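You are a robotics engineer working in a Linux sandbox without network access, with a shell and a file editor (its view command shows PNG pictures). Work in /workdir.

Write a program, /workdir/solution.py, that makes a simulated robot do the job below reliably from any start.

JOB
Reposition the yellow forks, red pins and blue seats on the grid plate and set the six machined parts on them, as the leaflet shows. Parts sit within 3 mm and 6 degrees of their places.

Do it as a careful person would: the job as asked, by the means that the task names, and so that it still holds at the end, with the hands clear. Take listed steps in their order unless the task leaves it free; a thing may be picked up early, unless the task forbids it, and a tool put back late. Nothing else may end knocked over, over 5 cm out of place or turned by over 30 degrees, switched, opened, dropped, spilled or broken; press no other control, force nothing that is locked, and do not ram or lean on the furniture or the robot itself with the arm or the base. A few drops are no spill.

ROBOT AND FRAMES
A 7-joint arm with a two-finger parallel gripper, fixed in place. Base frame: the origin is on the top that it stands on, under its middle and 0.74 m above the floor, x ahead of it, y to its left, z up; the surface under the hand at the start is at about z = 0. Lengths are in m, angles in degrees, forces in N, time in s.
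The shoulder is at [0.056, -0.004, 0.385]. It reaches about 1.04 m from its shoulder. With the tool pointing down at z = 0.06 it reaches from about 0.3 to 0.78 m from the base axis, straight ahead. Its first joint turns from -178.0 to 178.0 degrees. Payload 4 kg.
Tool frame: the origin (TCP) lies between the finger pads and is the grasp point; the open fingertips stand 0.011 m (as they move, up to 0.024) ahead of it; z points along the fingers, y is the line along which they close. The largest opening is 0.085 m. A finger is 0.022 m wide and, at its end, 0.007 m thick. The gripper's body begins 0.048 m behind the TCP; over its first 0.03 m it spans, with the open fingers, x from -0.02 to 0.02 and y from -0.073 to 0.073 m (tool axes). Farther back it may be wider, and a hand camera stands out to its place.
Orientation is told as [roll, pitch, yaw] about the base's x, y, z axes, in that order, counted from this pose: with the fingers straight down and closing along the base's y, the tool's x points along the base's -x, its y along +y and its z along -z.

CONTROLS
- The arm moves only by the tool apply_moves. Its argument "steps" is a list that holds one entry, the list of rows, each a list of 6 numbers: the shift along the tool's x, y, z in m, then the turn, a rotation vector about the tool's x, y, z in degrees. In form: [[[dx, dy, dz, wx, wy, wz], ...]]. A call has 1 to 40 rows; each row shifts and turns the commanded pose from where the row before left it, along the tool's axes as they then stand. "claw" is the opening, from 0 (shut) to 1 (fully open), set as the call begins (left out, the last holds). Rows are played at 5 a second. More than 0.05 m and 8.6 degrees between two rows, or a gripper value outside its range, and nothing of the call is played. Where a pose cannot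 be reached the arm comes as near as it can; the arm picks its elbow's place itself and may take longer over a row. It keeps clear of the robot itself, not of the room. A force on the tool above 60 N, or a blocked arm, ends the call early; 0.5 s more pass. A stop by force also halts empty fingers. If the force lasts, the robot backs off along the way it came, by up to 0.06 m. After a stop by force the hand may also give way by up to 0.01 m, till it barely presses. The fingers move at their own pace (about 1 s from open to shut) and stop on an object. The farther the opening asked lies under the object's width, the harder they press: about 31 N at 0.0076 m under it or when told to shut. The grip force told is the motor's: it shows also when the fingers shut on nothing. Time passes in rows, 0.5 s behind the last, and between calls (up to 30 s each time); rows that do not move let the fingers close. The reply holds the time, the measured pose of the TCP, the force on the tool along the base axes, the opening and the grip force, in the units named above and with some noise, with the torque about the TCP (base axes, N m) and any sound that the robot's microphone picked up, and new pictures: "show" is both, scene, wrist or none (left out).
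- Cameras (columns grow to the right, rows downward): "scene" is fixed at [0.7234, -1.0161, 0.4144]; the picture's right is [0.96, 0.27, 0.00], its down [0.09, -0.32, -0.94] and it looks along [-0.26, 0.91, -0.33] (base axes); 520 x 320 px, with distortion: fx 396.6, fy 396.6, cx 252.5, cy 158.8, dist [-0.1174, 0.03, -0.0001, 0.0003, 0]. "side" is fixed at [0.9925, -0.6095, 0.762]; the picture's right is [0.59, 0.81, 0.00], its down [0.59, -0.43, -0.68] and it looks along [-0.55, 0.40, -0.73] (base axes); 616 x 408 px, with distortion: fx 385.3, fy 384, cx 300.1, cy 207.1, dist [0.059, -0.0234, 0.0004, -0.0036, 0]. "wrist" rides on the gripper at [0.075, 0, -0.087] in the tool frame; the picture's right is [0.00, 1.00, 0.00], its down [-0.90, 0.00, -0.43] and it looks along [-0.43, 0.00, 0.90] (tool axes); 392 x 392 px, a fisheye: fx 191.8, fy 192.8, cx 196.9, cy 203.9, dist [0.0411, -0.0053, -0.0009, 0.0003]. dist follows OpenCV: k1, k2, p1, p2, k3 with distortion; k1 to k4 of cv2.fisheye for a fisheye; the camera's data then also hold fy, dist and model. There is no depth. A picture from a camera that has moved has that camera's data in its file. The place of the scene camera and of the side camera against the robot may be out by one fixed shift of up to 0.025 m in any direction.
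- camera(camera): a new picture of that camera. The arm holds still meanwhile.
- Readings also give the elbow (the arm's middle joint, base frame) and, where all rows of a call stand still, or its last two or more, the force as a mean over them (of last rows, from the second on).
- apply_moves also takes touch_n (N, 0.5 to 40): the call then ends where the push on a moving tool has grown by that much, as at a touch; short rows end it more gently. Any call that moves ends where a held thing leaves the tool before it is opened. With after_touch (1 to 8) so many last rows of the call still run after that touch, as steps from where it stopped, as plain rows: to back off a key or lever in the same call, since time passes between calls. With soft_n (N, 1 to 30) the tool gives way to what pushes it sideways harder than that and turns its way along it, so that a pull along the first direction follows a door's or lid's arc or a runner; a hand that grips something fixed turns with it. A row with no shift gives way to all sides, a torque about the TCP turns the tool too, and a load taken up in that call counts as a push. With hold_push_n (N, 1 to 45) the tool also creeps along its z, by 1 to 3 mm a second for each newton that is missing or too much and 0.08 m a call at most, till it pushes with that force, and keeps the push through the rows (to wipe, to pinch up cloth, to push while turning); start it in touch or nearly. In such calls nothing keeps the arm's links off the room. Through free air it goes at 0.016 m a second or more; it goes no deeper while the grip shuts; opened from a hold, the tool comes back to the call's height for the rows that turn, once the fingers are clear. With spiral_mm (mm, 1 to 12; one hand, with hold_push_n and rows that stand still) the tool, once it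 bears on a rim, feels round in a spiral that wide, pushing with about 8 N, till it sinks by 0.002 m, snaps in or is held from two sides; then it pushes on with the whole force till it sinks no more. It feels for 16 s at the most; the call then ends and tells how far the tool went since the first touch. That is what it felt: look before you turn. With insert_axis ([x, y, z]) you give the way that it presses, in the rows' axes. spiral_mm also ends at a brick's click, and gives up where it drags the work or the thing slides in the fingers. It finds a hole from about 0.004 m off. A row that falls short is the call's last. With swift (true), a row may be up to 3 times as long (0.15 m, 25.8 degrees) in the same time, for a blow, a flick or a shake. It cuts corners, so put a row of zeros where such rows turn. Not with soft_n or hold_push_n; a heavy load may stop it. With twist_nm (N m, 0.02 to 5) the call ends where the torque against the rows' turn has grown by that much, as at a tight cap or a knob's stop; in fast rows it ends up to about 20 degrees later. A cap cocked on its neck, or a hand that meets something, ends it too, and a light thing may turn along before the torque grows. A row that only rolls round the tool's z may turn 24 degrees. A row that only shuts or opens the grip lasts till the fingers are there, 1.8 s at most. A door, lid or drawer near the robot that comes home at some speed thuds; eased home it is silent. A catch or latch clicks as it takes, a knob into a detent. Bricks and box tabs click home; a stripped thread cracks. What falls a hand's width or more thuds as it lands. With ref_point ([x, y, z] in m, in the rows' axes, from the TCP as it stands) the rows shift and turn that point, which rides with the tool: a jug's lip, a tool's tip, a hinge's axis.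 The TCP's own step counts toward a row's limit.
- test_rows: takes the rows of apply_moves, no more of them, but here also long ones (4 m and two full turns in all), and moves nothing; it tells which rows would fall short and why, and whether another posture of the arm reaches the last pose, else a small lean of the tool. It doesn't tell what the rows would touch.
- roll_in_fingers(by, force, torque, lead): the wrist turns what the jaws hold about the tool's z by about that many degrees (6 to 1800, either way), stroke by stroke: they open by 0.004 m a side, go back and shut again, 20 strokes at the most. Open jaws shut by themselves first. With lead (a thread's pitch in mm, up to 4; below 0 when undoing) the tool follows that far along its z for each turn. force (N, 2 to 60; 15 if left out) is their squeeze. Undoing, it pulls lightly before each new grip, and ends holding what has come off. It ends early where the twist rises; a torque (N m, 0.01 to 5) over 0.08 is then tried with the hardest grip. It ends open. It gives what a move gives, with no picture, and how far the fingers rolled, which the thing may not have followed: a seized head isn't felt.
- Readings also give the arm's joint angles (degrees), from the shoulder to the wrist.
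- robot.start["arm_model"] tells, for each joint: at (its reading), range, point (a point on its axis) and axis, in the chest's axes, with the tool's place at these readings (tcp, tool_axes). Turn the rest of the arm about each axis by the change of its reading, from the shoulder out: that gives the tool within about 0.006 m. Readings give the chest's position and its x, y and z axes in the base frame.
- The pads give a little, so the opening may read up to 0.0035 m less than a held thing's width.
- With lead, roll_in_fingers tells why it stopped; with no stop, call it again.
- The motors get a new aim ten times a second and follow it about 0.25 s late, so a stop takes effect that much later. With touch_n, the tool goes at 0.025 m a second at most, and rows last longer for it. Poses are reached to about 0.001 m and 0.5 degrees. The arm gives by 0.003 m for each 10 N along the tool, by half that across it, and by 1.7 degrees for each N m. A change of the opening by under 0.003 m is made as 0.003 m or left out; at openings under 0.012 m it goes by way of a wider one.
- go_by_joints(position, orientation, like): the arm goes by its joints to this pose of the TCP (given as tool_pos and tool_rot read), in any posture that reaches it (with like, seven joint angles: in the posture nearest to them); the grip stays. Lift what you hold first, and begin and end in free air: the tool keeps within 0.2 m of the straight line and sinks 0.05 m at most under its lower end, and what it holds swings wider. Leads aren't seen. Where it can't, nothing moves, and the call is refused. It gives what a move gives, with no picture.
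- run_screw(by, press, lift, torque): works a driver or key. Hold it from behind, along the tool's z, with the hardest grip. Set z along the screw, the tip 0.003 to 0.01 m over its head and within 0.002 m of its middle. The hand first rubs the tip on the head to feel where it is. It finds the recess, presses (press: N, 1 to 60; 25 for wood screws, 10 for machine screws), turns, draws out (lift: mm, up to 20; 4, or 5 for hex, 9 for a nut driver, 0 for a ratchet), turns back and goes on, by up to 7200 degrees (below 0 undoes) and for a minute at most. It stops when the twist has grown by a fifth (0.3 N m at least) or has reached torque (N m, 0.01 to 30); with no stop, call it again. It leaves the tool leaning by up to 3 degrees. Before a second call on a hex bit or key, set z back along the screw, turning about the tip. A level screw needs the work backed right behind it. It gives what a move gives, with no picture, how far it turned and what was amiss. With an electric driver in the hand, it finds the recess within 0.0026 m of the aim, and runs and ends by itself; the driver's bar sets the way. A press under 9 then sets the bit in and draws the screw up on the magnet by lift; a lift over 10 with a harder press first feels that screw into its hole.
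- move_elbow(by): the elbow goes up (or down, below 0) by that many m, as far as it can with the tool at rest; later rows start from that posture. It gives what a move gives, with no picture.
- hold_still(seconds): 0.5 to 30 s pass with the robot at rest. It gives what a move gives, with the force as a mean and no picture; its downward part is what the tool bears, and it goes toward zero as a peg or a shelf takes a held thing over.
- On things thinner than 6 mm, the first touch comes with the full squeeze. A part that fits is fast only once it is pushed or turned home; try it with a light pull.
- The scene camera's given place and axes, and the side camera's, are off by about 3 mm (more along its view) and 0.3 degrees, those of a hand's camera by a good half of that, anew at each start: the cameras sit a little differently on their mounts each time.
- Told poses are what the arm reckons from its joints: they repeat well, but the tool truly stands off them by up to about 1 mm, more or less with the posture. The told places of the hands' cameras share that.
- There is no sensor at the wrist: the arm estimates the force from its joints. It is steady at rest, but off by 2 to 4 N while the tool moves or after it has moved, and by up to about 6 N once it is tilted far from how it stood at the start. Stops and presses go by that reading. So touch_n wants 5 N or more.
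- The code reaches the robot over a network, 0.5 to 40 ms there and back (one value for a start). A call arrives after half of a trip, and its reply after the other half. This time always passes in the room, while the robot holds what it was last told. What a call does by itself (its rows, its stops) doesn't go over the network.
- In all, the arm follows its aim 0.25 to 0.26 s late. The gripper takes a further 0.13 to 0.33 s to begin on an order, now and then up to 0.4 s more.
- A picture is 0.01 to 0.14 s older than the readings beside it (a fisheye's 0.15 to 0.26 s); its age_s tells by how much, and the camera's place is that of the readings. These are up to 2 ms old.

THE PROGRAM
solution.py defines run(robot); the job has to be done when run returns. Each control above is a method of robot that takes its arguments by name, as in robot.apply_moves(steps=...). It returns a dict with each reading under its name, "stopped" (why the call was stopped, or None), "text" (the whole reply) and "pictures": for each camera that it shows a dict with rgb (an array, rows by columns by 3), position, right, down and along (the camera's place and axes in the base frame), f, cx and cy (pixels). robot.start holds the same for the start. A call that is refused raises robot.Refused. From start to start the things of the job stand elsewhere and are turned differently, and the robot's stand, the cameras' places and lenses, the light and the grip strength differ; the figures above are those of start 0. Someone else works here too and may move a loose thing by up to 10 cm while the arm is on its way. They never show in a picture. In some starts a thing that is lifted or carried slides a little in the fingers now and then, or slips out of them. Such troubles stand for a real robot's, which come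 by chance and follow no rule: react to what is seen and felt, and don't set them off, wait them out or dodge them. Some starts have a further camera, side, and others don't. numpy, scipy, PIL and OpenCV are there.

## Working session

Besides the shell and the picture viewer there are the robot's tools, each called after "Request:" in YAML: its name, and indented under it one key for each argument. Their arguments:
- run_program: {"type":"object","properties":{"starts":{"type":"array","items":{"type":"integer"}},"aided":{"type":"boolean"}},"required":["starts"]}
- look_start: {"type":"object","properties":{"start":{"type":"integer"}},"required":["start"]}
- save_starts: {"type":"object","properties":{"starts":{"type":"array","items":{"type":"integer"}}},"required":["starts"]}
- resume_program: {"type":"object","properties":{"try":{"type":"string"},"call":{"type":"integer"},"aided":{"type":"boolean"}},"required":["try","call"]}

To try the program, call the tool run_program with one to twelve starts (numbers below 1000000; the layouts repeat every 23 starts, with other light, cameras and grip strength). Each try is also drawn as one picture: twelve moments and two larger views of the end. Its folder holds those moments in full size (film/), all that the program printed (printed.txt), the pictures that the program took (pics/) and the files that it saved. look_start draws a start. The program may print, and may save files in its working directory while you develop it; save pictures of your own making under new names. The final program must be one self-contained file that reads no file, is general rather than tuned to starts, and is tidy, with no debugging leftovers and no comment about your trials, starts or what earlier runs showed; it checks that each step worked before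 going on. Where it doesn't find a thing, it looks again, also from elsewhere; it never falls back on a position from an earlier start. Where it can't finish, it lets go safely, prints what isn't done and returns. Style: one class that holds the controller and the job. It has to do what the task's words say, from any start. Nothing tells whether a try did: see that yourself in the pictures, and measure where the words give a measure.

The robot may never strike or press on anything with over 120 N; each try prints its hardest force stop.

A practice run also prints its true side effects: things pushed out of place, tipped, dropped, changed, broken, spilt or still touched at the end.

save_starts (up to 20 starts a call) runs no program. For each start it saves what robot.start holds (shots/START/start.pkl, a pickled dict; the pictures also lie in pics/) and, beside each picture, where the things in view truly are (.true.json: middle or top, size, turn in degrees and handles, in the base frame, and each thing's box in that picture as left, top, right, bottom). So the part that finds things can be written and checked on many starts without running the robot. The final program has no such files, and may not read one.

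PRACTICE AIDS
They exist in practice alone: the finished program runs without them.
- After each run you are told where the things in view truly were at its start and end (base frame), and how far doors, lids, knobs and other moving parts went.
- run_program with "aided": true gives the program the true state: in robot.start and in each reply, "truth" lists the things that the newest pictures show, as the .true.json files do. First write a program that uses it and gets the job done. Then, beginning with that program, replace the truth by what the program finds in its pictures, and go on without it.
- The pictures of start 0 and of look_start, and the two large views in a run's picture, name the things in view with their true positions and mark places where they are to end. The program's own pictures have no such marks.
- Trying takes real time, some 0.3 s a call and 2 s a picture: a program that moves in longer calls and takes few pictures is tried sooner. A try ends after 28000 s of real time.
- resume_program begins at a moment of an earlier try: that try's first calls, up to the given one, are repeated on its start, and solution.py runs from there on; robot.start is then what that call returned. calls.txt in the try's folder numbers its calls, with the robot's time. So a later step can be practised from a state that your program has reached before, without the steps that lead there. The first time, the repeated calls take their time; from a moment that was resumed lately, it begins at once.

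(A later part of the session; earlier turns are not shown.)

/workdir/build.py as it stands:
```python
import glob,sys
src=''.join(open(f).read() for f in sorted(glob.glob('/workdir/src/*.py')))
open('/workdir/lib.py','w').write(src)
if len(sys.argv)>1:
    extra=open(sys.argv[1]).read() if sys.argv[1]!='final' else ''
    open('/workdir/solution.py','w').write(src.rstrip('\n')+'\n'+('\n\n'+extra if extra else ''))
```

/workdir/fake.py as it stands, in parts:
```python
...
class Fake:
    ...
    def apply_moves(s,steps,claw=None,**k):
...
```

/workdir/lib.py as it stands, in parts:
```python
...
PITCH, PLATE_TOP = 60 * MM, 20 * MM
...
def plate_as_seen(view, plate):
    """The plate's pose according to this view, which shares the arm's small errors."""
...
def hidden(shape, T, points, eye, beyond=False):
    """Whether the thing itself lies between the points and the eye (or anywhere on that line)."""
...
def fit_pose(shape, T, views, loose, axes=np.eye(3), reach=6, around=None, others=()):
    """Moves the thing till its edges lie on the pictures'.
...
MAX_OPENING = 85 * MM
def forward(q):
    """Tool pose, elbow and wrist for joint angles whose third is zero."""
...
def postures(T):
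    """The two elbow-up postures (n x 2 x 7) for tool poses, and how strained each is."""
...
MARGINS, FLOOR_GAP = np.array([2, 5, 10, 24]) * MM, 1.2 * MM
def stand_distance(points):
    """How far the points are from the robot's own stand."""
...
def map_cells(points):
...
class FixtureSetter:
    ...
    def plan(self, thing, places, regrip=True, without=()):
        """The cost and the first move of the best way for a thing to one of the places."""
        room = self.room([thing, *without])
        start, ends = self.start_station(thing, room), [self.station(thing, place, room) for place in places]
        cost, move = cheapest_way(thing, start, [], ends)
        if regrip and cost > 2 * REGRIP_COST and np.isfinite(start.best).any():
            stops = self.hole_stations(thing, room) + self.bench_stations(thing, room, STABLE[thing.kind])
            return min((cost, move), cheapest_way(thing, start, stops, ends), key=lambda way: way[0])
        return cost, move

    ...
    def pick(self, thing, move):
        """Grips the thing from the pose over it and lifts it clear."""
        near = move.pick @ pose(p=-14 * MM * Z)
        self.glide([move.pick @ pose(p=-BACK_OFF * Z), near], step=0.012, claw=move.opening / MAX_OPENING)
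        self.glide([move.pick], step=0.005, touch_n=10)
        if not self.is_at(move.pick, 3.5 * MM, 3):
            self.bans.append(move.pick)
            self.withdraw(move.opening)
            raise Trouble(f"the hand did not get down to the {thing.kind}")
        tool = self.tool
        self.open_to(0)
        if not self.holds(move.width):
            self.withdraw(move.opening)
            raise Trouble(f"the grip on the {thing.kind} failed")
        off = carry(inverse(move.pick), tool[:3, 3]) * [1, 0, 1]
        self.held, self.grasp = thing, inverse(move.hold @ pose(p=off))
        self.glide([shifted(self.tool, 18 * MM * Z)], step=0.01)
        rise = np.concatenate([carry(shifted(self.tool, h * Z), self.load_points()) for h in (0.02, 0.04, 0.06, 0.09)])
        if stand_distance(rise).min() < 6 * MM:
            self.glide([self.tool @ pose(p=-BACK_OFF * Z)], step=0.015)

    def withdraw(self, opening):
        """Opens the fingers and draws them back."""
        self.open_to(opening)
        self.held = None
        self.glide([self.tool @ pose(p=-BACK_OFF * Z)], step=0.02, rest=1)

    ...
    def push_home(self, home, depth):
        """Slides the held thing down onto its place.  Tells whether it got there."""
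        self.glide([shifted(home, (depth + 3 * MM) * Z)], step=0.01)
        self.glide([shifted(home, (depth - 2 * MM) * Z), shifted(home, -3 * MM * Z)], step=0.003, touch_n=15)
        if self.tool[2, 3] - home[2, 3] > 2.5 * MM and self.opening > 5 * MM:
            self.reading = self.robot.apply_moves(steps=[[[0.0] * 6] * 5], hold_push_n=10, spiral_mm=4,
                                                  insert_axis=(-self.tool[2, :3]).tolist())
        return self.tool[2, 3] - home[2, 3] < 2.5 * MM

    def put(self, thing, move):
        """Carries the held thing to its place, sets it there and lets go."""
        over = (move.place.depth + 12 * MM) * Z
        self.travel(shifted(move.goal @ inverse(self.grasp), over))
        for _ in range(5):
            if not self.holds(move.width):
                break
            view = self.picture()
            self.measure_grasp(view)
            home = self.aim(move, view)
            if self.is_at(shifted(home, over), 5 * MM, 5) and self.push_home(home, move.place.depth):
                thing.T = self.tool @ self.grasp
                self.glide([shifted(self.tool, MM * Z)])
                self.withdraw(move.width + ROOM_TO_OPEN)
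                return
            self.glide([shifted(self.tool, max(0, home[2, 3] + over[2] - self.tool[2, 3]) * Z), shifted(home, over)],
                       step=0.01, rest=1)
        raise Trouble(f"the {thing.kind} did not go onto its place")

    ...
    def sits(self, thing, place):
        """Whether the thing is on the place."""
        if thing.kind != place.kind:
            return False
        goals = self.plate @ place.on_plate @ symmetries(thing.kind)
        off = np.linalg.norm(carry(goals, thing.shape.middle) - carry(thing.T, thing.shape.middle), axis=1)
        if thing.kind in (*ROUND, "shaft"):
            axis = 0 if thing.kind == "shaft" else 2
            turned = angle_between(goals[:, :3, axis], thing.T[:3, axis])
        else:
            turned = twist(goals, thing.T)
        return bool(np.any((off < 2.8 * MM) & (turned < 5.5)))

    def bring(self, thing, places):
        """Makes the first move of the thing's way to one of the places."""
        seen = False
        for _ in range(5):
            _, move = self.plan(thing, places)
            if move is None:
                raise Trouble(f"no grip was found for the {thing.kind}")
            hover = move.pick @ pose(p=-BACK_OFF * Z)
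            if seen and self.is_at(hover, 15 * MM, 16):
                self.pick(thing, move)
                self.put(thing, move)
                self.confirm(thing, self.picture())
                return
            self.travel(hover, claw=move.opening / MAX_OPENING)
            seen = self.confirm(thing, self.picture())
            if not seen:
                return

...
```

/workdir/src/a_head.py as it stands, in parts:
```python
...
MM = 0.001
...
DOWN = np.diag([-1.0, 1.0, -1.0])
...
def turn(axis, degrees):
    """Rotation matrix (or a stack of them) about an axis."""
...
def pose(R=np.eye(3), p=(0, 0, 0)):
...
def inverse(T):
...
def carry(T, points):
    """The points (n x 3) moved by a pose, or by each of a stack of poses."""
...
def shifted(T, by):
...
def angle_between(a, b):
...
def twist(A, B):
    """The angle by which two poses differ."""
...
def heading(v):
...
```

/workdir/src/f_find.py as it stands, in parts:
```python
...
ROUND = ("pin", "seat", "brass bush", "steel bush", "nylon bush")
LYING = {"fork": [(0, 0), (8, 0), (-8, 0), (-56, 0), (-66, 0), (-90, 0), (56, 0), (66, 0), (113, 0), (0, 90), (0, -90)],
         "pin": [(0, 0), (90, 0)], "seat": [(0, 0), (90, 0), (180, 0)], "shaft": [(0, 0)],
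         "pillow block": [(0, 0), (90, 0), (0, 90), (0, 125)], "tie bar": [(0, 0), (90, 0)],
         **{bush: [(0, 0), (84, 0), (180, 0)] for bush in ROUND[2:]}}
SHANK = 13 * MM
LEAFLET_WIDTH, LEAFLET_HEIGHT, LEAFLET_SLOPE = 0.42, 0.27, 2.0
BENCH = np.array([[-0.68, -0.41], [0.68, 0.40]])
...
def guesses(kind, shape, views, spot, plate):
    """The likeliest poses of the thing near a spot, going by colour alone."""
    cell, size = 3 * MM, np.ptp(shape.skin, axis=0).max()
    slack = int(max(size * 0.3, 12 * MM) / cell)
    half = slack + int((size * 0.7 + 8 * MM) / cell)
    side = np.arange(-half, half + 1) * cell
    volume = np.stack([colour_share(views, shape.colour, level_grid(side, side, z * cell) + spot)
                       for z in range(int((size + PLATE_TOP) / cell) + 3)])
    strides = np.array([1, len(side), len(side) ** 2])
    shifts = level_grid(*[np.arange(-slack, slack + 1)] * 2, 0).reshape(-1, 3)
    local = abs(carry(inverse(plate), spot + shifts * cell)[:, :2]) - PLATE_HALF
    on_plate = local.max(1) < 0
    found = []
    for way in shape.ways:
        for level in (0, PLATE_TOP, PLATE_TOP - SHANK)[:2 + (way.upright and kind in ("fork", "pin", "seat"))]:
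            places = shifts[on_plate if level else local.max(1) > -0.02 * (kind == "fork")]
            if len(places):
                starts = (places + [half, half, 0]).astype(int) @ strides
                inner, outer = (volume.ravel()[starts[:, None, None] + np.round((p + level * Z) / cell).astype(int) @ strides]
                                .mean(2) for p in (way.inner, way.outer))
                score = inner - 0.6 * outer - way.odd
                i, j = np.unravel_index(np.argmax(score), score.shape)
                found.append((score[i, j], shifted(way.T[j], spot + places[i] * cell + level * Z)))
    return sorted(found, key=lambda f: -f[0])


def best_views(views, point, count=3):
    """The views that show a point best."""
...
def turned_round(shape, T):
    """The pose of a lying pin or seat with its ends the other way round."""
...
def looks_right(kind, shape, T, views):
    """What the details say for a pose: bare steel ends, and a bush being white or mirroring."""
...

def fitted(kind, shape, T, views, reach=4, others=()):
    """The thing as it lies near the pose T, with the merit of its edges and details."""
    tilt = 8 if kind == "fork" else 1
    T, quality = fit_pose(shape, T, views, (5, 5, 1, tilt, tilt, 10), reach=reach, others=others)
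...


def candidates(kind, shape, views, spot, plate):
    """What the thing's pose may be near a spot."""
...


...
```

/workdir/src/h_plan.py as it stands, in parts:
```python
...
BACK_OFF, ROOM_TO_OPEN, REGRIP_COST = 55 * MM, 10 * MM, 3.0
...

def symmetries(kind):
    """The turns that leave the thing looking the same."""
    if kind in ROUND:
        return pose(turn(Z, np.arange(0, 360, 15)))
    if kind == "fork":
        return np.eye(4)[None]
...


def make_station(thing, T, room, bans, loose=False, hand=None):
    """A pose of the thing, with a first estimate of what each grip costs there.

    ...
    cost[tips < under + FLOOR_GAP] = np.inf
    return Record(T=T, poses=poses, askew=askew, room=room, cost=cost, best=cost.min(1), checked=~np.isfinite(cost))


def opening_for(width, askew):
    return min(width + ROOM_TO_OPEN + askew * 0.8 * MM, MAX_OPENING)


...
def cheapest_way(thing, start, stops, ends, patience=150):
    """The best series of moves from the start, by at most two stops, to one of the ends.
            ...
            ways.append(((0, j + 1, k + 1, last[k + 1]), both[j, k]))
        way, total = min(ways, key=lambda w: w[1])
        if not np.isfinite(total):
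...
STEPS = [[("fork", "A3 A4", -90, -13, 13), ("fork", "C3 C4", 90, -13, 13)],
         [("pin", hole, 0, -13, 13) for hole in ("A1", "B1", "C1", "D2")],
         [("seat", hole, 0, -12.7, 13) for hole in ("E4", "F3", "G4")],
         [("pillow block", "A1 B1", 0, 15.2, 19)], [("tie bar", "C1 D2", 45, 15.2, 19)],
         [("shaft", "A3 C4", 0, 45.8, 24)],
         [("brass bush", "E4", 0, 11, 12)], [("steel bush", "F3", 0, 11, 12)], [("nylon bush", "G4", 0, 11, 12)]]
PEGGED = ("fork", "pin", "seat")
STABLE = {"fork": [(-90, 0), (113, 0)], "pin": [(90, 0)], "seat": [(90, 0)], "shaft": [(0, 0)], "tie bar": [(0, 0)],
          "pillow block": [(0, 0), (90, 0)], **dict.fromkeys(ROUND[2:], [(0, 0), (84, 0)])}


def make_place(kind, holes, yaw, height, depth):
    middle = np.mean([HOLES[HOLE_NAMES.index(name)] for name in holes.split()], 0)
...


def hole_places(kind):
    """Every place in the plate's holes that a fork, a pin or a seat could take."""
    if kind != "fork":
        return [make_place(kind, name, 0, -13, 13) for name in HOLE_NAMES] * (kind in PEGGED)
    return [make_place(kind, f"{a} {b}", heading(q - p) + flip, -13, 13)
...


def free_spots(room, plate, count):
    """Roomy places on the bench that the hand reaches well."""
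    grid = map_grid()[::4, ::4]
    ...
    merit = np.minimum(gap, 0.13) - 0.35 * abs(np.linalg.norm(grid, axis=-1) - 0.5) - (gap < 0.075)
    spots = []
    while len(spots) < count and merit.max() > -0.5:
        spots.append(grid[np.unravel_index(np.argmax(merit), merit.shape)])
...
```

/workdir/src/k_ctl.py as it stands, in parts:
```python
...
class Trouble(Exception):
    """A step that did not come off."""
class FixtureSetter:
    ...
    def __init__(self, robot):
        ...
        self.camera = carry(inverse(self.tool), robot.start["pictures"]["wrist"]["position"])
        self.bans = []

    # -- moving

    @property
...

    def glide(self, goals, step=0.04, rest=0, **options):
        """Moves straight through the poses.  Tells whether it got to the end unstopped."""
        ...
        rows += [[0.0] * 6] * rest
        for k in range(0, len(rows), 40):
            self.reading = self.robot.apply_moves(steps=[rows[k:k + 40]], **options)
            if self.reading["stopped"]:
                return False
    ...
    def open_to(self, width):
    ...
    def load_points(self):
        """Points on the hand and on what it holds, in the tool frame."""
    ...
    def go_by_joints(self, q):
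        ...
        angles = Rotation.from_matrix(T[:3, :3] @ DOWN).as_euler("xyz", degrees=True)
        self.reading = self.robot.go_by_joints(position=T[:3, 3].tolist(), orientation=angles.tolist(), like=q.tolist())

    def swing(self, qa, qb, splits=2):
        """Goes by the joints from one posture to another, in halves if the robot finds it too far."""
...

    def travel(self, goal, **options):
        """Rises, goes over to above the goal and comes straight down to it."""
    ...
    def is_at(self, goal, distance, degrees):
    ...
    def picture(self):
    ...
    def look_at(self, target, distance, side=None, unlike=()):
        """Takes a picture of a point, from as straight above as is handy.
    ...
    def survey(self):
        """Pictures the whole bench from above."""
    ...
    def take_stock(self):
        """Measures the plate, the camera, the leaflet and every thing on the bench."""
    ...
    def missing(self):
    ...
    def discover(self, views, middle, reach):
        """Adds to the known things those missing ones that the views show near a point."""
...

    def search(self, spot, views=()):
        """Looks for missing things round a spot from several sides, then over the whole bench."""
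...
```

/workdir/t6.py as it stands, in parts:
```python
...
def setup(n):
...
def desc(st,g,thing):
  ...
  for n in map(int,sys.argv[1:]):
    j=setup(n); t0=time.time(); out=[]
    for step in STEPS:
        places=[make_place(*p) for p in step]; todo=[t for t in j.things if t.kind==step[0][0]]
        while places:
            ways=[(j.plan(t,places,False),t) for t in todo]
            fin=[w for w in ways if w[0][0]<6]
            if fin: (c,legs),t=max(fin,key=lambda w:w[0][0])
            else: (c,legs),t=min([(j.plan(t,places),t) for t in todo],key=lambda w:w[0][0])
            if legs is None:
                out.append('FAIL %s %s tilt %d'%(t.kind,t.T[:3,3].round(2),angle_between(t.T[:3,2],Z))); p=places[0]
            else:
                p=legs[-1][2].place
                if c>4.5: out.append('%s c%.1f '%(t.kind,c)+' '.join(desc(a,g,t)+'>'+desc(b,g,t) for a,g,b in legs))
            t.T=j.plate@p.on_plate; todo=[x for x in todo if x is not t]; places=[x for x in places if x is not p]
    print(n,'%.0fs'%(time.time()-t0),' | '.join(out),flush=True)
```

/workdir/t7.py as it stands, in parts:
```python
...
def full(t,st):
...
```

```bash
cd /workdir && python3 - <<'E'
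s=open('/workdir/src/h_plan.py').read()
i=s.index('PEGGED = '); j=s.index('def make_place(')
s=s[:i]+'\n\n'+s[j:]
s=s.replace('0, 15.2, 19)], [("tie bar", "C1 D2", 45, 15.2, 19)','0, 15.8, 19)], [("tie bar", "C1 D2", 45, 15.8, 19)')
s=s.replace('''def symmetries(kind):
    """The turns that leave the thing looking the same."""
    if kind in ROUND:
        return pose(turn(Z, np.arange(0, 360, 15)))
''','''def symmetries(kind, step=15):
    """The turns that leave the thing looking the same."""
    if kind in ROUND:
        return pose(turn(Z, np.arange(0, 360, step)))
''')
s=s.replace('''    return Record(T=T, poses=poses, askew=askew, room=room, cost=cost,''','''    return Record(T=T, place=None, poses=poses, askew=askew, room=room, cost=cost,''')
open('/workdir/src/h_plan.py','w').write(s)

s=open('/workdir/src/f_find.py').read()
s=s.replace('''SHANK = 13 * MM
''','''STABLE = {"fork": [(-90, 0), (113, 0)], "pin": [(90, 0)], "seat": [(90, 0)], "shaft": [(0, 0)], "tie bar": [(0, 0)],
          "pillow block": [(0, 0), (90, 0)], **dict.fromkeys(ROUND[2:], [(0, 0), (84, 0)])}
PEGGED, SHANK = ("fork", "pin", "seat"), 13 * MM
''').replace('kind in ("fork", "pin", "seat")','kind in PEGGED')
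i=s.index('def fitted('); j=s.index('def candidates(')
s=s[:i]+'''def settled(kind, shape, T):
    """The pose near T in which the thing rests squarely on the bench, on the plate or in a hole, or None."""
    lies = STABLE[kind] + [(0, 0)] if kind == "fork" else LYING[kind]
    ups = np.concatenate([symmetries(kind, 1)[:, :3, :3] @ (turn(Y, pitch) @ turn(X, roll))[2] for roll, pitch in lies])
    up = T[:3, :3] @ ups[np.argmax(ups @ T[2, :3])]
    middle = pose(p=carry(T, shape.middle))
    T = middle @ pose(turn(np.cross(up, Z), angle_between(up, Z))) @ inverse(middle) @ T
    levels = [0, PLATE_TOP]
    if kind in PEGGED and T[2, 2] > 0.9:
        levels = [PLATE_TOP - SHANK] + levels * (kind != "fork")
    gaps = np.array(levels) - carry(T, shape.edges[:, 0])[:, 2].min()
    gap = gaps[np.argmin(abs(gaps))]
    return shifted(T, gap * Z) if angle_between(up, Z) < 5 and abs(gap) < 3.5 * MM else None


def fitted(kind, shape, T, views, reach=4, others=()):
    """The thing as it lies near the pose T, with the merit of its edges and details."""
    tilt = 8 if kind == "fork" else 2
    T, quality = fit_pose(shape, T, views, (5, 5, 1, tilt, tilt, 10), reach=reach, others=others)
    square = settled(kind, shape, T)
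    if square is not None:
        square, fit = fit_pose(shape, square, views, (3, 3, 0.02, 0.02, 0.02, 3), reach=2, others=others)
        if fit > quality - 0.15:
            T, quality = square, max(fit, quality)
    return Record(kind=kind, shape=shape, T=T, quality=quality, merit=quality + looks_right(kind, shape, T, views))


'''+s[j:]
open('/workdir/src/f_find.py','w').write(s)

s=open('/workdir/src/k_ctl.py').read()
i=s.index('    def swing('); j=s.index('    def travel(')
s=s[:i]+'''    def swing(self, qa, qb, splits=3):
        """Goes by the joints from one posture to another, in parts that keep near a straight line."""
        path = forward(np.linspace(qa, qb, 21))[0][:, :3, 3]
        direct = np.linalg.norm(path - np.linspace(path[0], path[-1], 21), axis=1).max() < 0.15
        if not splits or direct and path[:, 2].min() > min(path[0, 2], path[-1, 2]) - 0.035:
            try:
                return self.go_by_joints(qb)
            except self.robot.Refused:
                if not splits:
                    raise Trouble("the arm refused a move") from None
        self.swing(qa, (qa + qb) / 2, splits - 1)
        self.swing((qa + qb) / 2, qb, splits - 1)

'''+s[j:]
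s=s.replace('''        for k in range(0, len(rows), 40):
            self.reading = self.robot.apply_moves(steps=[rows[k:k + 40]], **options)
            if self.reading["stopped"]:''','''        for k in range(0, len(rows), 40):
            self.note(self.robot.apply_moves(steps=[rows[k:k + 40]], **options))
            if self.reading["stopped"]:''')
s=s.replace('''        self.reading = self.robot.go_by_joints(position=T[:3, 3].tolist(), orientation=angles.tolist(), like=q.tolist())''','''        self.note(self.robot.go_by_joints(position=T[:3, 3].tolist(), orientation=angles.tolist(), like=q.tolist()))''')
s=s.replace('''    def glide(self''','''    def note(self, reading):
        """Keeps a reading, and notices when the held thing is gone."""
        self.reading = reading
        if self.held is not None and self.opening < 8 * MM:
            raise Trouble(f"the {self.held.kind} slipped out of the fingers")

    def glide(self''')
i=s.index('    def search(')
s=s[:i]+'''    def review(self, views):
        """Forgets the things that the views show to be gone from where they were."""
        for thing in list(self.things):
            middle = carry(thing.T, thing.shape.middle)
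            near = [v for v in best_views(views, middle) if np.linalg.norm(v.T[:3, 3] - middle) < 0.36]
            near = [v for v in near if np.mean([hidden(shape, T, carry(thing.T, thing.shape.inner), v.T[:3, 3])
                                                for shape, T in self.neighbours(thing)] or [0], 0).sum() < 3]
            if near and thing is not self.held and not self.is_placed(thing):
                fit = fitted(thing.kind, thing.shape, thing.T, near)
                if fit.quality < 0.25:
                    self.forget(thing)

    def forget(self, thing):
        self.things = [t for t in self.things if t is not thing]

    def search(self, spot, views=()):
        """Looks for missing things round a spot from several sides, then over the whole bench."""
        views = list(views)
        self.walls, walls = np.maximum(self.walls, 0.08), self.walls
        try:
            for distance in (0.24, 0.24, 0.32, 0.32):
                view = self.look_at(spot * [1, 1, 0] + PLATE_TOP * Z, distance, unlike=views)
                views += [view] * (view is not None)
                if len(views) > 1:
                    self.review(views)
                    self.discover(views, spot, distance * 0.8)
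                if not self.missing():
                    return
            views = self.survey()
            self.review(views)
            self.discover(views, self.plate[:3, 3], 0.62)
        finally:
            self.walls = walls

    def neighbours(self, thing):
        return [(t.shape, t.T) for t in self.things if t is not thing and t is not self.held
                and np.linalg.norm((t.T - thing.T)[:3, 3]) < 0.12]

    def confirm(self, thing, view):
        """Measures the thing anew in a close view.  If it isn't there, it is searched for."""
        starts = [thing.T]
        if thing.kind in ("pin", "seat") and abs(thing.T[2, 2]) < 0.5:
            starts.append(turned_round(thing.shape, thing.T))
        best = max((fitted(thing.kind, thing.shape, T, [view], 6, self.neighbours(thing)) for T in starts),
                   key=lambda fit: fit.merit)
        if best.quality > 0.45:
            thing.T = best.T
            return True
        self.forget(thing)
        self.search(carry(thing.T, thing.shape.middle), [view])
        return False

'''
s=s.replace("        self.bans = []\n","        self.bans = []\n        self.steps = [[make_place(*row) for row in step] for step in STEPS]\n")
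open('/workdir/src/k_ctl.py','w').write(s)
E
cat > src/l_job.py <<'E'
    # -- planning

    def sits(self, thing, place):
        """Whether the thing is on the place."""
        if thing.kind != place.kind:
            return False
        goals = self.plate @ place.on_plate @ symmetries(thing.kind)
        off = carry(goals, thing.shape.middle) - carry(thing.T, thing.shape.middle)
        if thing.kind in (*ROUND, "shaft"):
            axis = 0 if thing.kind == "shaft" else 2
            turned = angle_between(goals[:, :3, axis], thing.T[:3, axis])
        else:
            turned = twist(goals, thing.T)
        return bool(np.any((np.hypot(off[:, 0], off[:, 1]) < 2.8 * MM) & (abs(off[:, 2]) < 3 * MM) & (turned < 5.5)))

    def is_placed(self, thing):
        return any(self.sits(thing, place) for step in self.steps for place in step)

    def stations(self, thing, places, room, without=()):
        """The stations at those of the places that no stray thing covers."""
        strays = [carry(t.T, t.shape.skin) for t in self.things
                  if not any(t is other for other in (thing, *without)) and not self.is_placed(t)]
        strays = np.concatenate(strays or [np.full((1, 3), 9.0)]) @ [1, 1j, 0]
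        stations = []
        for place in places:
            T = place.T if place.on_plate is None else self.plate @ place.on_plate
            near = strays[abs(strays - T[:2, 3] @ [1, 1j]) < 0.1]
            if abs(near[:, None] - carry(T, thing.shape.skin) @ [1, 1j, 0]).min(initial=1) > 4 * MM:
                stations.append(make_station(thing, T, room, self.bans))
                stations[-1].place = place
        return stations

    def stopovers(self, thing, room, keep_off=()):
        """Free holes and places on the bench where the thing can be left for a while."""
        holes = []
        for place in hole_places(thing.kind):
            at = carry(self.plate @ place.on_plate, thing.shape.skin)
            if room.transit[map_cells(at)].max() < PLATE_TOP + MARGINS[3] + MM:
                holes.append((abs(np.linalg.norm(at.mean(0)[:2]) - 0.48), place, at.mean(0)))
        holes = [place for _, place, at in sorted(holes, key=lambda h: h[0])
                 if all(np.linalg.norm(at - point) > 0.11 for point in keep_off)]
        ways = [way for lie, way in zip(LYING[thing.kind], thing.shape.ways) if lie in STABLE[thing.kind]]
        bench = [Record(on_plate=None, T=shifted(T, spot), depth=0) for spot in free_spots(room, self.plate, 3, keep_off)
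                 for way in ways for T in way.T[::3]]
        return holes[:30 if thing.kind == "fork" else 6] + bench

    def plan(self, thing, places, regrip=2 * REGRIP_COST, without=()):
        """The cost and the first move of the best way for a thing to one of the places.

        Stopovers are considered if the direct way costs more than regrip.
        """
        room = self.room([thing, *without])
        loose = self.floor[map_cells(carry(thing.T, thing.shape.inner))].max() == 0
        start = make_station(thing, thing.T, room, self.bans, loose, self.tool)
        ends = self.stations(thing, places, room, without)
        way = cheapest_way(thing, start, [], ends)
        if way[0] > regrip and ends and np.isfinite(start.best).any():
            stops = self.stations(thing, self.stopovers(thing, room), room, without)
            way = min(way, cheapest_way(thing, start, stops, ends), key=lambda w: w[0])
        return way

    def plan_with_grasp(self, move):
        """A move that suits the way in which the held thing now sits, or None."""
        hold = inverse(self.grasp)[None]
        grips = Record(hold=hold, heads=hold, width=np.array([move.width]), cost=np.zeros(1), family=np.zeros(1, int))
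        thing = Record(kind=self.held.kind, shape=Record(**{**vars(self.held.shape), "grips": grips}))
        room = self.room()
        for places in ([move.place], self.stopovers(thing, room)):
            ends = self.stations(thing, places, room, [self.held])
            cost, new = cheapest_way(thing, in_the_hand(self.tool @ self.grasp), [], ends)
            if new is not None:
                return new
        return None

    def blockers(self, thing, places):
        """Stray things without which there would be a way for the thing."""
        points = [carry(thing.T, thing.shape.middle)] + [(self.plate @ place.on_plate)[:3, 3] for place in places]
        gaps = [(min(np.linalg.norm(carry(t.T, t.shape.skin) - point, axis=1).min() for point in points), t)
                for t in self.things if t is not thing and not self.is_placed(t)]
        near = [t for gap, t in sorted(gaps, key=lambda g: g[0]) if gap < 0.17]
        if not near or self.plan(thing, places, without=near)[1] is None:
            return near
        for other in near[::-1]:
            fewer = [t for t in near if t is not other]
            if self.plan(thing, places, without=fewer)[1] is not None:
                near = fewer
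        return near

    # -- handling

    def pick(self, thing, move):
        """Grips the thing from the pose over it and lifts it clear."""
        near = move.pick @ pose(p=-14 * MM * Z)
        self.glide([move.pick @ pose(p=-BACK_OFF * Z), near], step=0.012, claw=move.opening / MAX_OPENING)
        self.glide([move.pick], step=0.005, touch_n=10)
        tool = self.tool
        if self.is_at(move.pick, 3.5 * MM, 3):
            self.open_to(0)
        if not -4.5 * MM < self.opening - move.width < 3 * MM:
            self.bans.append(move.pick)
            self.withdraw(move.opening)
            raise Trouble(f"the grip on the {thing.kind} failed")
        off = carry(inverse(move.pick), tool[:3, 3]) * [1, 0, 1]
        self.held, self.grasp = thing, inverse(move.hold @ pose(p=off))
        self.glide([shifted(self.tool, 18 * MM * Z)], step=0.01)
        rise = np.concatenate([carry(shifted(self.tool, h * Z), self.load_points()) for h in (0.02, 0.04, 0.06, 0.09)])
        if stand_distance(rise).min() < 6 * MM:
            self.glide([self.tool @ pose(p=-BACK_OFF * Z)], step=0.015)

    def withdraw(self, opening):
        """Opens the fingers and draws them back."""
        if self.held is not None:
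            self.held.T, self.held = self.tool @ self.grasp, None
        self.open_to(opening)
        self.glide([self.tool @ pose(p=-BACK_OFF * Z)], step=0.02, rest=1)

    def measure_grasp(self, view):
        """Sees how the thing sits in the fingers.  Gives the share of its outline that was found."""
        thing, T = self.held, self.tool @ self.grasp
        fits = [fit_pose(thing.shape, T, [view], (4, 0.5, 4, 1.2, 6, 1.2), self.tool[:3, :3], 6)]
        if fits[0][1] < 0.55:
            pivot = self.tool @ pose(p=10 * MM * Z)
            starts = [shifted(pivot @ pose(turn(Y, angle)) @ inverse(pivot) @ T, -drop * Z)
                      for angle in (-25, -12, 0, 12, 25) for drop in (0, 5 * MM, 10 * MM)]
            fits += [fit_pose(thing.shape, start, [view], (4, 1, 4, 3, 8, 3), self.tool[:3, :3], 6) for start in starts]
        T, quality = max(fits, key=lambda fit: fit[1] + 0.05 * (fit is fits[0]))
        if quality > 0.3:
            self.grasp = inverse(self.tool) @ T
        return quality

    def aim(self, move, plate):
        """The tool's pose that sets the held thing on its place."""
        goal = move.goal if move.place.on_plate is None else plate @ inverse(self.plate) @ move.goal
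        if self.held.kind in (*ROUND, "shaft"):
            axis, play = (X, 8) if self.held.kind == "shaft" else (Z, 20)
            spins = pose(turn(axis, np.arange(-play, play, 0.25)))
            goal = goal @ spins[np.argmin(twist(goal @ spins, self.tool @ self.grasp))]
        return goal @ inverse(self.grasp)

    def push_home(self, home, depth):
        """Slides the held thing down onto its place.  Tells whether it got there."""
        self.glide([shifted(home, (depth + 3 * MM) * Z)], step=0.01)
        self.glide([shifted(home, (depth - 2 * MM) * Z), shifted(home, -3.5 * MM * Z)], step=0.003, touch_n=15)
        if depth and self.tool[2, 3] - home[2, 3] > 3 * MM:
            self.note(self.robot.apply_moves(steps=[[[0.0] * 6] * 5], hold_push_n=10, spiral_mm=4,
                                             insert_axis=(-self.tool[2, :3]).tolist()))
        return self.tool[2, 3] - home[2, 3] < (3 * MM if depth else 8 * MM)

    def put(self, move):
        """Carries the held thing to its place, sets it there and lets go."""
        planned, home = self.grasp, move.goal @ inverse(self.grasp)
        for _ in range(7):
            over = (move.place.depth + 12 * MM) * Z
            if self.is_at(shifted(home, over), 0.035, 25):
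                self.glide([shifted(self.tool, max(0, home[2, 3] + over[2] - self.tool[2, 3]) * Z), shifted(home, over)],
                           step=0.01, rest=1)
            else:
                self.travel(shifted(home, over))
            view = self.picture()
            self.measure_grasp(view)
            middle = self.held.shape.middle
            if np.linalg.norm(carry(planned, middle) - carry(self.grasp, middle)) > 4 * MM or twist(planned, self.grasp) > 8:
                planned, move = self.grasp, self.plan_with_grasp(move)
                if move is None:
                    break
                home = move.goal @ inverse(self.grasp)
                continue
            home = self.aim(move, plate_as_seen(view, self.plate))
            if self.is_at(shifted(home, over), 5 * MM, 5) and self.push_home(home, move.place.depth):
                self.glide([shifted(self.tool, MM * Z)])
                return self.withdraw(move.width + ROOM_TO_OPEN)
        raise Trouble(f"the {self.held.kind} did not go onto its place")

    def set_down(self):
        """Lowers the held thing onto a free spot of the bench, however it sits in the fingers."""
        for spot in free_spots(self.room(), self.plate, 3):
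            for lean in (self.tool, pose(turn(Z, heading(spot) + 90) @ DOWN)):
                at = carry(pose(lean[:3, :3]), self.load_points())
                goal = pose(lean[:3, :3], spot - at[np.argmin(at[:, 2])])
                if np.isfinite(postures(goal)[1]).any():
                    self.travel(shifted(goal, 0.025 * Z))
                    self.glide([shifted(goal, -5 * MM * Z)], step=0.004, touch_n=8)
                    return self.withdraw(self.opening + 2 * ROOM_TO_OPEN)

    def recover(self):
        """After a mishap: empties the hand, and finds what fell."""
        thing = self.held
        if thing is None:
            return
        if self.opening > 8 * MM:
            self.glide([shifted(self.tool, 0.03 * Z)], step=0.015)
            self.set_down()
            self.confirm(thing, self.picture())
        else:
            self.held, spot = None, self.tool[:3, 3]
            self.forget(thing)
            self.glide([shifted(self.tool, max(0.03, 0.13 - spot[2]) * Z)], step=0.02)
            self.open_to(MAX_OPENING)
            self.search(spot)

    # -- the job

    def bring(self, thing, places):
        """Makes the first move of the thing's way to one of the places.  Tells whether there is a way."""
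        seen = False
        for _ in range(5):
            move = self.plan(thing, places, REGRIP_COST * (2 if thing is not self.last else 5))[1]
            if move is None:
                return False
            hover = move.pick @ pose(p=-BACK_OFF * Z)
            if seen and self.is_at(hover, 15 * MM, 16):
                self.pick(thing, move)
                self.put(move)
                self.last, view = thing, self.picture()
                view.T = self.plate @ inverse(plate_as_seen(view, self.plate)) @ view.T
                self.confirm(thing, view)
                break
            try:
                self.travel(hover, claw=move.opening / MAX_OPENING)
            except Trouble:
                self.bans.append(move.pick)
                raise
            seen = self.confirm(thing, self.picture())
            if not seen:
                break
        return True

    def make_way(self, thing, places):
        """Moves a stray thing that is in the way, or else looks at the thing more closely."""
        middle = carry(thing.T, thing.shape.middle)
        if thing is not self.studied:
            self.studied, self.bans = thing, []
            self.forget(thing)
            return self.search(middle)
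        busy = [middle] + [(self.plate @ place.on_plate)[:3, 3] for step in self.steps for place in step]
        for other in self.blockers(thing, places):
            if self.bring(other, self.stopovers(other, self.room([other]), busy)):
                return
        raise Trouble(f"no grip was found for the {thing.kind}")

    def advance(self, places):
        """Does the next thing toward filling the places."""
        spare = [t for t in self.things if t.kind == places[0].kind and not self.is_placed(t)]
        if not spare:
            return self.search(self.plate[:3, 3])
        costs = np.array([self.plan(thing, places, np.inf)[0] for thing in spare])
        # Awkward things go first, while the plate is still empty round their places.
        order = np.argsort(np.where(costs < 2 * REGRIP_COST, -costs, -np.inf))
        order = sorted(order, key=lambda k: spare[k] is not self.last)
        if not any(self.bring(spare[k], places) for k in order):
            self.make_way(spare[order[0]], places)

    def open_places(self):
        """The unfilled places of the first step that isn't done."""
        unfilled = ([p for p in step if not any(self.sits(t, p) for t in self.things)] for step in self.steps)
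        return next((places for places in unfilled if places), [])

    def work(self):
        self.take_stock()
        tries = {}
        while places := self.open_places():
            name = places[0].kind, len(places)
            tries[name] = tries.get(name, 0) + 1
            if tries[name] > 12:
                raise Trouble(f"the {places[0].kind} would not go on")
            try:
                self.advance(places)
            except Trouble as trouble:
                print(f"Trying again: {trouble}.")
                self.recover()

E
python3 - <<'E'
s=open('/workdir/src/h_plan.py').read()
s=s.replace('''def free_spots(room, plate, count):
    """Roomy places on the bench that the hand reaches well."""''','''def free_spots(room, plate, count, keep_off=()):
    """Roomy places on the bench that the hand reaches well, away from some points."""''')
s=s.replace('''    spots = []
    while''','''    for point in keep_off:
        merit -= 0.2 * (np.linalg.norm(grid - point, axis=-1) < 0.16)
    spots = []
    while''')
s=s.replace('''def opening_for(''','''def in_the_hand(T):
    """The station of a thing that is held already."""
    return Record(poses=T[None], askew=np.zeros(1), cost=np.zeros((1, 1)), best=np.zeros(1), checked=np.ones((1, 1), bool))


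def opening_for(''')
s=s.replace('''        way, total = min(ways, key=lambda w: w[1])''','''        way, total = min(ways, key=lambda w: w[1], default=(None, np.inf))''')
open('/workdir/src/h_plan.py','w').write(s)
s=open('/workdir/src/k_ctl.py').read()
s=s.replace("        self.bans = []\n","        self.bans = []\n        self.last = None\n        self.studied = None\n",1)
open('/workdir/src/k_ctl.py','w').write(s)
s=open('/workdir/t6.py').read()
i=s.index("    j=setup(n); t0")
s=s[:i]+'''    j=setup(n); t0=time.time(); out=[]
    for it in range(45):
        places=j.open_places()
        if not places: break
        spare=[t for t in j.things if t.kind==places[0].kind and not j.is_placed(t)]
        costs=np.array([j.plan(t,places,np.inf)[0] for t in spare]); order=np.argsort(np.where(costs<6,-costs,-np.inf)); order=sorted(order,key=lambda k:spare[k] is not j.last)
        for k in order:
            t=spare[k]; c,m=j.plan(t,places,6 if t is not j.last else 15)
            if m: break
        if m is None:
            t=spare[order[0]]; busy=[t.T[:3,3]]+[(j.plate@p.on_plate)[:3,3] for s in j.steps for p in s]
            for o in j.blockers(t,places):
                c,m=j.plan(o,j.stopovers(o,j.room([o]),busy))
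                if m: out.append('CLEAR %s for %s'%(o.kind,t.kind)); t=o; break
        if m is None:
            out.append('FAIL %s %s tilt %d'%(t.kind,t.T[:3,3].round(2),angle_between(t.T[:3,2],Z))); t.T=j.plate@places[0].on_plate; continue
        if c>4.5 and t is not j.last: out.append('%s c%.1f '%(t.kind,c)+' '.join(desc(a,g,t)+'>'+desc(b,g,t) for a,g,b in m.legs))
        t.T=m.goal; j.last=t
    print(n,'%.0fs'%(time.time()-t0),it,' | '.join(out),flush=True)
'''
open('/workdir/t6.py','w').write(s)
E
python3 build.py; export OMP_NUM_THREADS=1 OPENBLAS_NUM_THREADS=1; (python3 t3.py $(seq 0 2 22) > o1 2>&1 & python3 t3.py $(seq 1 2 21) >o2 2>&1; wait); cat o1 o2 | grep -B1 -E "bad|MISS|Err" | grep -v '^--'; (python3 t6.py $(seq 0 2 22) > o1 2>&1 & python3 t6.py $(seq 1 2 21) >o2 2>&1; wait); cat o1 o2 | cut -c1-330
```

```text
2: 15 found 8.8s minq 0.46 minmerit 1.29
   bad fork [0.108, 0.407, 0.018] tilt 90/90 err [ 1. -0.  4.] q 0.46 m 1.40
9: 15 found 10.1s minq 0.42 minmerit 1.23
   bad fork [0.98, 0.1, 0.018] tilt 113/90 err [-2. -2. -7.] q 0.42 m 1.23
17: 15 found 11.3s minq 0.47 minmerit 1.04
   bad seat [0.221, 0.472, 0.018] tilt 89/0 err [-2. 10.  1.] q 0.47 m 1.04
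   bad pin [0.537, 0.472, 0.012] tilt 90/90 err [ 1. -5. -0.] q 0.52 m 1.62
0 11s 16 pin c12.2 26/3.3>22/0.2 22/0.2>67/1.8
2 10s 17 fork c6.2 37/1.3>52/1.1 0/0.0>0/0.0 | seat c6.9 15/1.3>15/0.1 44/0.8>45/0.8
4 14s 18 fork c7.0 14/0.9>14/0.1 45/0.8>67/1.9 | pin c8.8 29/1.3>30/0.4 22/0.2>67/1.8 | seat c6.4 0/0.7>0/0.0 44/0.8>45/0.8 | shaft c4.9 30/2.2>30/1.4
6 11s 17 fork c6.9 22k/3.3>67/2.0 | pin c8.0 0/1.2>0/0.0 22/0.2>67/1.8 | pin c5.2 52/1.8>37/0.6 | seat c6.4 0/0.7>0/0.0 44/0.8>45/0.8
8 10s 16 fork c4.7 52/2.3>37/0.6 | seat c6.4 0/0.7>0/0.0 44/0.8>45/0.8 | seat c6.2 22/1.5>67/3.8
10 10s 16 seat c6.4 15/0.8>15/0.1 44/0.8>45/0.8 | shaft c5.0 30/2.3>30/1.5
12 12s 17 fork c5.2 15/0.9>75/3.1 | pin c7.9 0/1.1>0/0.0 22/0.2>67/1.8 | pin c4.7 22/1.4>67/1.8 | seat c8.2 21/2.1>15/0.1 44/0.8>45/0.8
14 10s 15 pillow block c4.6 52k/3.4>52/1.1
16 12s 16 pin c9.2 15/1.4>15/0.2 22/0.2>67/1.8 | shaft c5.3 30/2.5>30/1.5
18 11s 16 pin c7.5 0/0.7>0/0.0 22/0.2>67/1.8 | seat c7.3 26/3.5>67/1.8
20 18s 17 fork c4.6 14/1.0>75/2.7 | fork c6.5 37/1.3>52/1.1 0/0.0>0/0.0 | pin c7.5 0/0.7>0/0.0 22/0.2>67/1.8 | FAIL shaft [0.7  0.12 0.01] tilt 0
22 14s 18 fork c8.9 0/2.7>0/0.0 59/1.4>30/0.5 | pin c5.5 15/1.3>75/2.3 | seat c6.4 7/0.7>7/0.0 44/0.8>45/0.8 | seat c6.6 22/0.9>22/0.2 44/0.8>45/0.8
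1 12s 16 pin c7.5 0/0.7>0/0.0 22/0.2>67/1.8
3 18s 17 fork c7.0 7/0.7>7/0.0 59/1.4>30/0.5 | CLEAR steel bush for pin | shaft c5.0 22k/4.0>22/0.2
5 13s 19 fork c8.3 22/1.4>22/0.2 59/1.4>30/0.4 | pin c7.5 14/3.2>75/2.8 | pin c9.1 7/1.8>7/0.0 29/0.4>60/1.4 | seat c6.4 0/0.7>0/0.0 44/0.8>45/0.8 | shaft c9.2 59/3.6>60/1.4 0/0.0>0/0.0
7 15s 18 fork c4.6 22/1.2>67/2.3 | CLEAR seat for pin | CLEAR steel bush for pin | FAIL pin [0.36 0.16 0.01] tilt 90 | seat c7.1 21/1.0>15/0.1 44/0.8>45/0.8 | shaft c5.2 30/2.4>30/1.4
9 13s 19 CLEAR seat for fork | CLEAR nylon bush for fork | FAIL fork [0.95 0.08 0.02] tilt 113 | pin c8.0 0/1.2>0/0.0 22/0.2>67/1.8 | seat c7.1 21/1.0>15/0.1 44/0.8>45/0.8
11 11s 18 pin c7.5 0/0.7>0/0.0 22/0.2>67/1.8 | pin c9.2 16/1.6>7/0.0 22/0.2>67/1.8 | seat c7.3 15/1.4>0/0.0 44/0.8>45/0.8
13 11s 16 seat c7.7 21/1.6>15/0.1 44/0.8>45/0.8
15 10s 16 seat c7.2 0/1.3>0/0.0 44/0.8>45/0.8
17 93s 44 CLEAR pin for fork | CLEAR pin for fork | CLEAR pin for fork | CLEAR pin for fork | CLEAR pin for fork | CLEAR pin for fork | CLEAR pin for fork | CLEAR pin for fork | CLEAR pin for fork | CLEAR pin for fork | CLEAR pin for fork | CLEAR pin for fork | CLEAR pin for fork | CLEAR pin for fork | CLEAR pin for fork | CLEAR
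19 8s 15 
21 9s 17 fork c5.4 38/2.0>75/2.4 | pin c7.5 0/0.7>0/0.0 22/0.2>67/1.8 | seat c6.4 7/0.7>7/0.0 44/0.8>45/0.8
```

```bash
cd /workdir; ls; wc -l src/*.py
```

```text
base_ex.py
build.py
cache
cal.py
cal006.npy
dims.py
fake.py
kin0.py
lib.py
m2.py
m3.py
m4.py
m5.py
mont.py
o1
o2
ov.py
pics
plates.pkl
runs
shots
solution.py
src
start0
sumup.py
sv.py
t1.py
t2.py
t3.py
t4.py
t5.py
t6.py
t7.py
truth.py
v
vx.py
x_dbg.py
x_survey.py
   89 src/a_head.py
  134 src/b_shapes.py
   61 src/c_cam.py
  122 src/d_plate.py
  147 src/e_fit.py
  231 src/f_find.py
  146 src/g_arm.py
  232 src/h_plan.py
  300 src/k_ctl.py
  271 src/l_job.py
 1733 total
```

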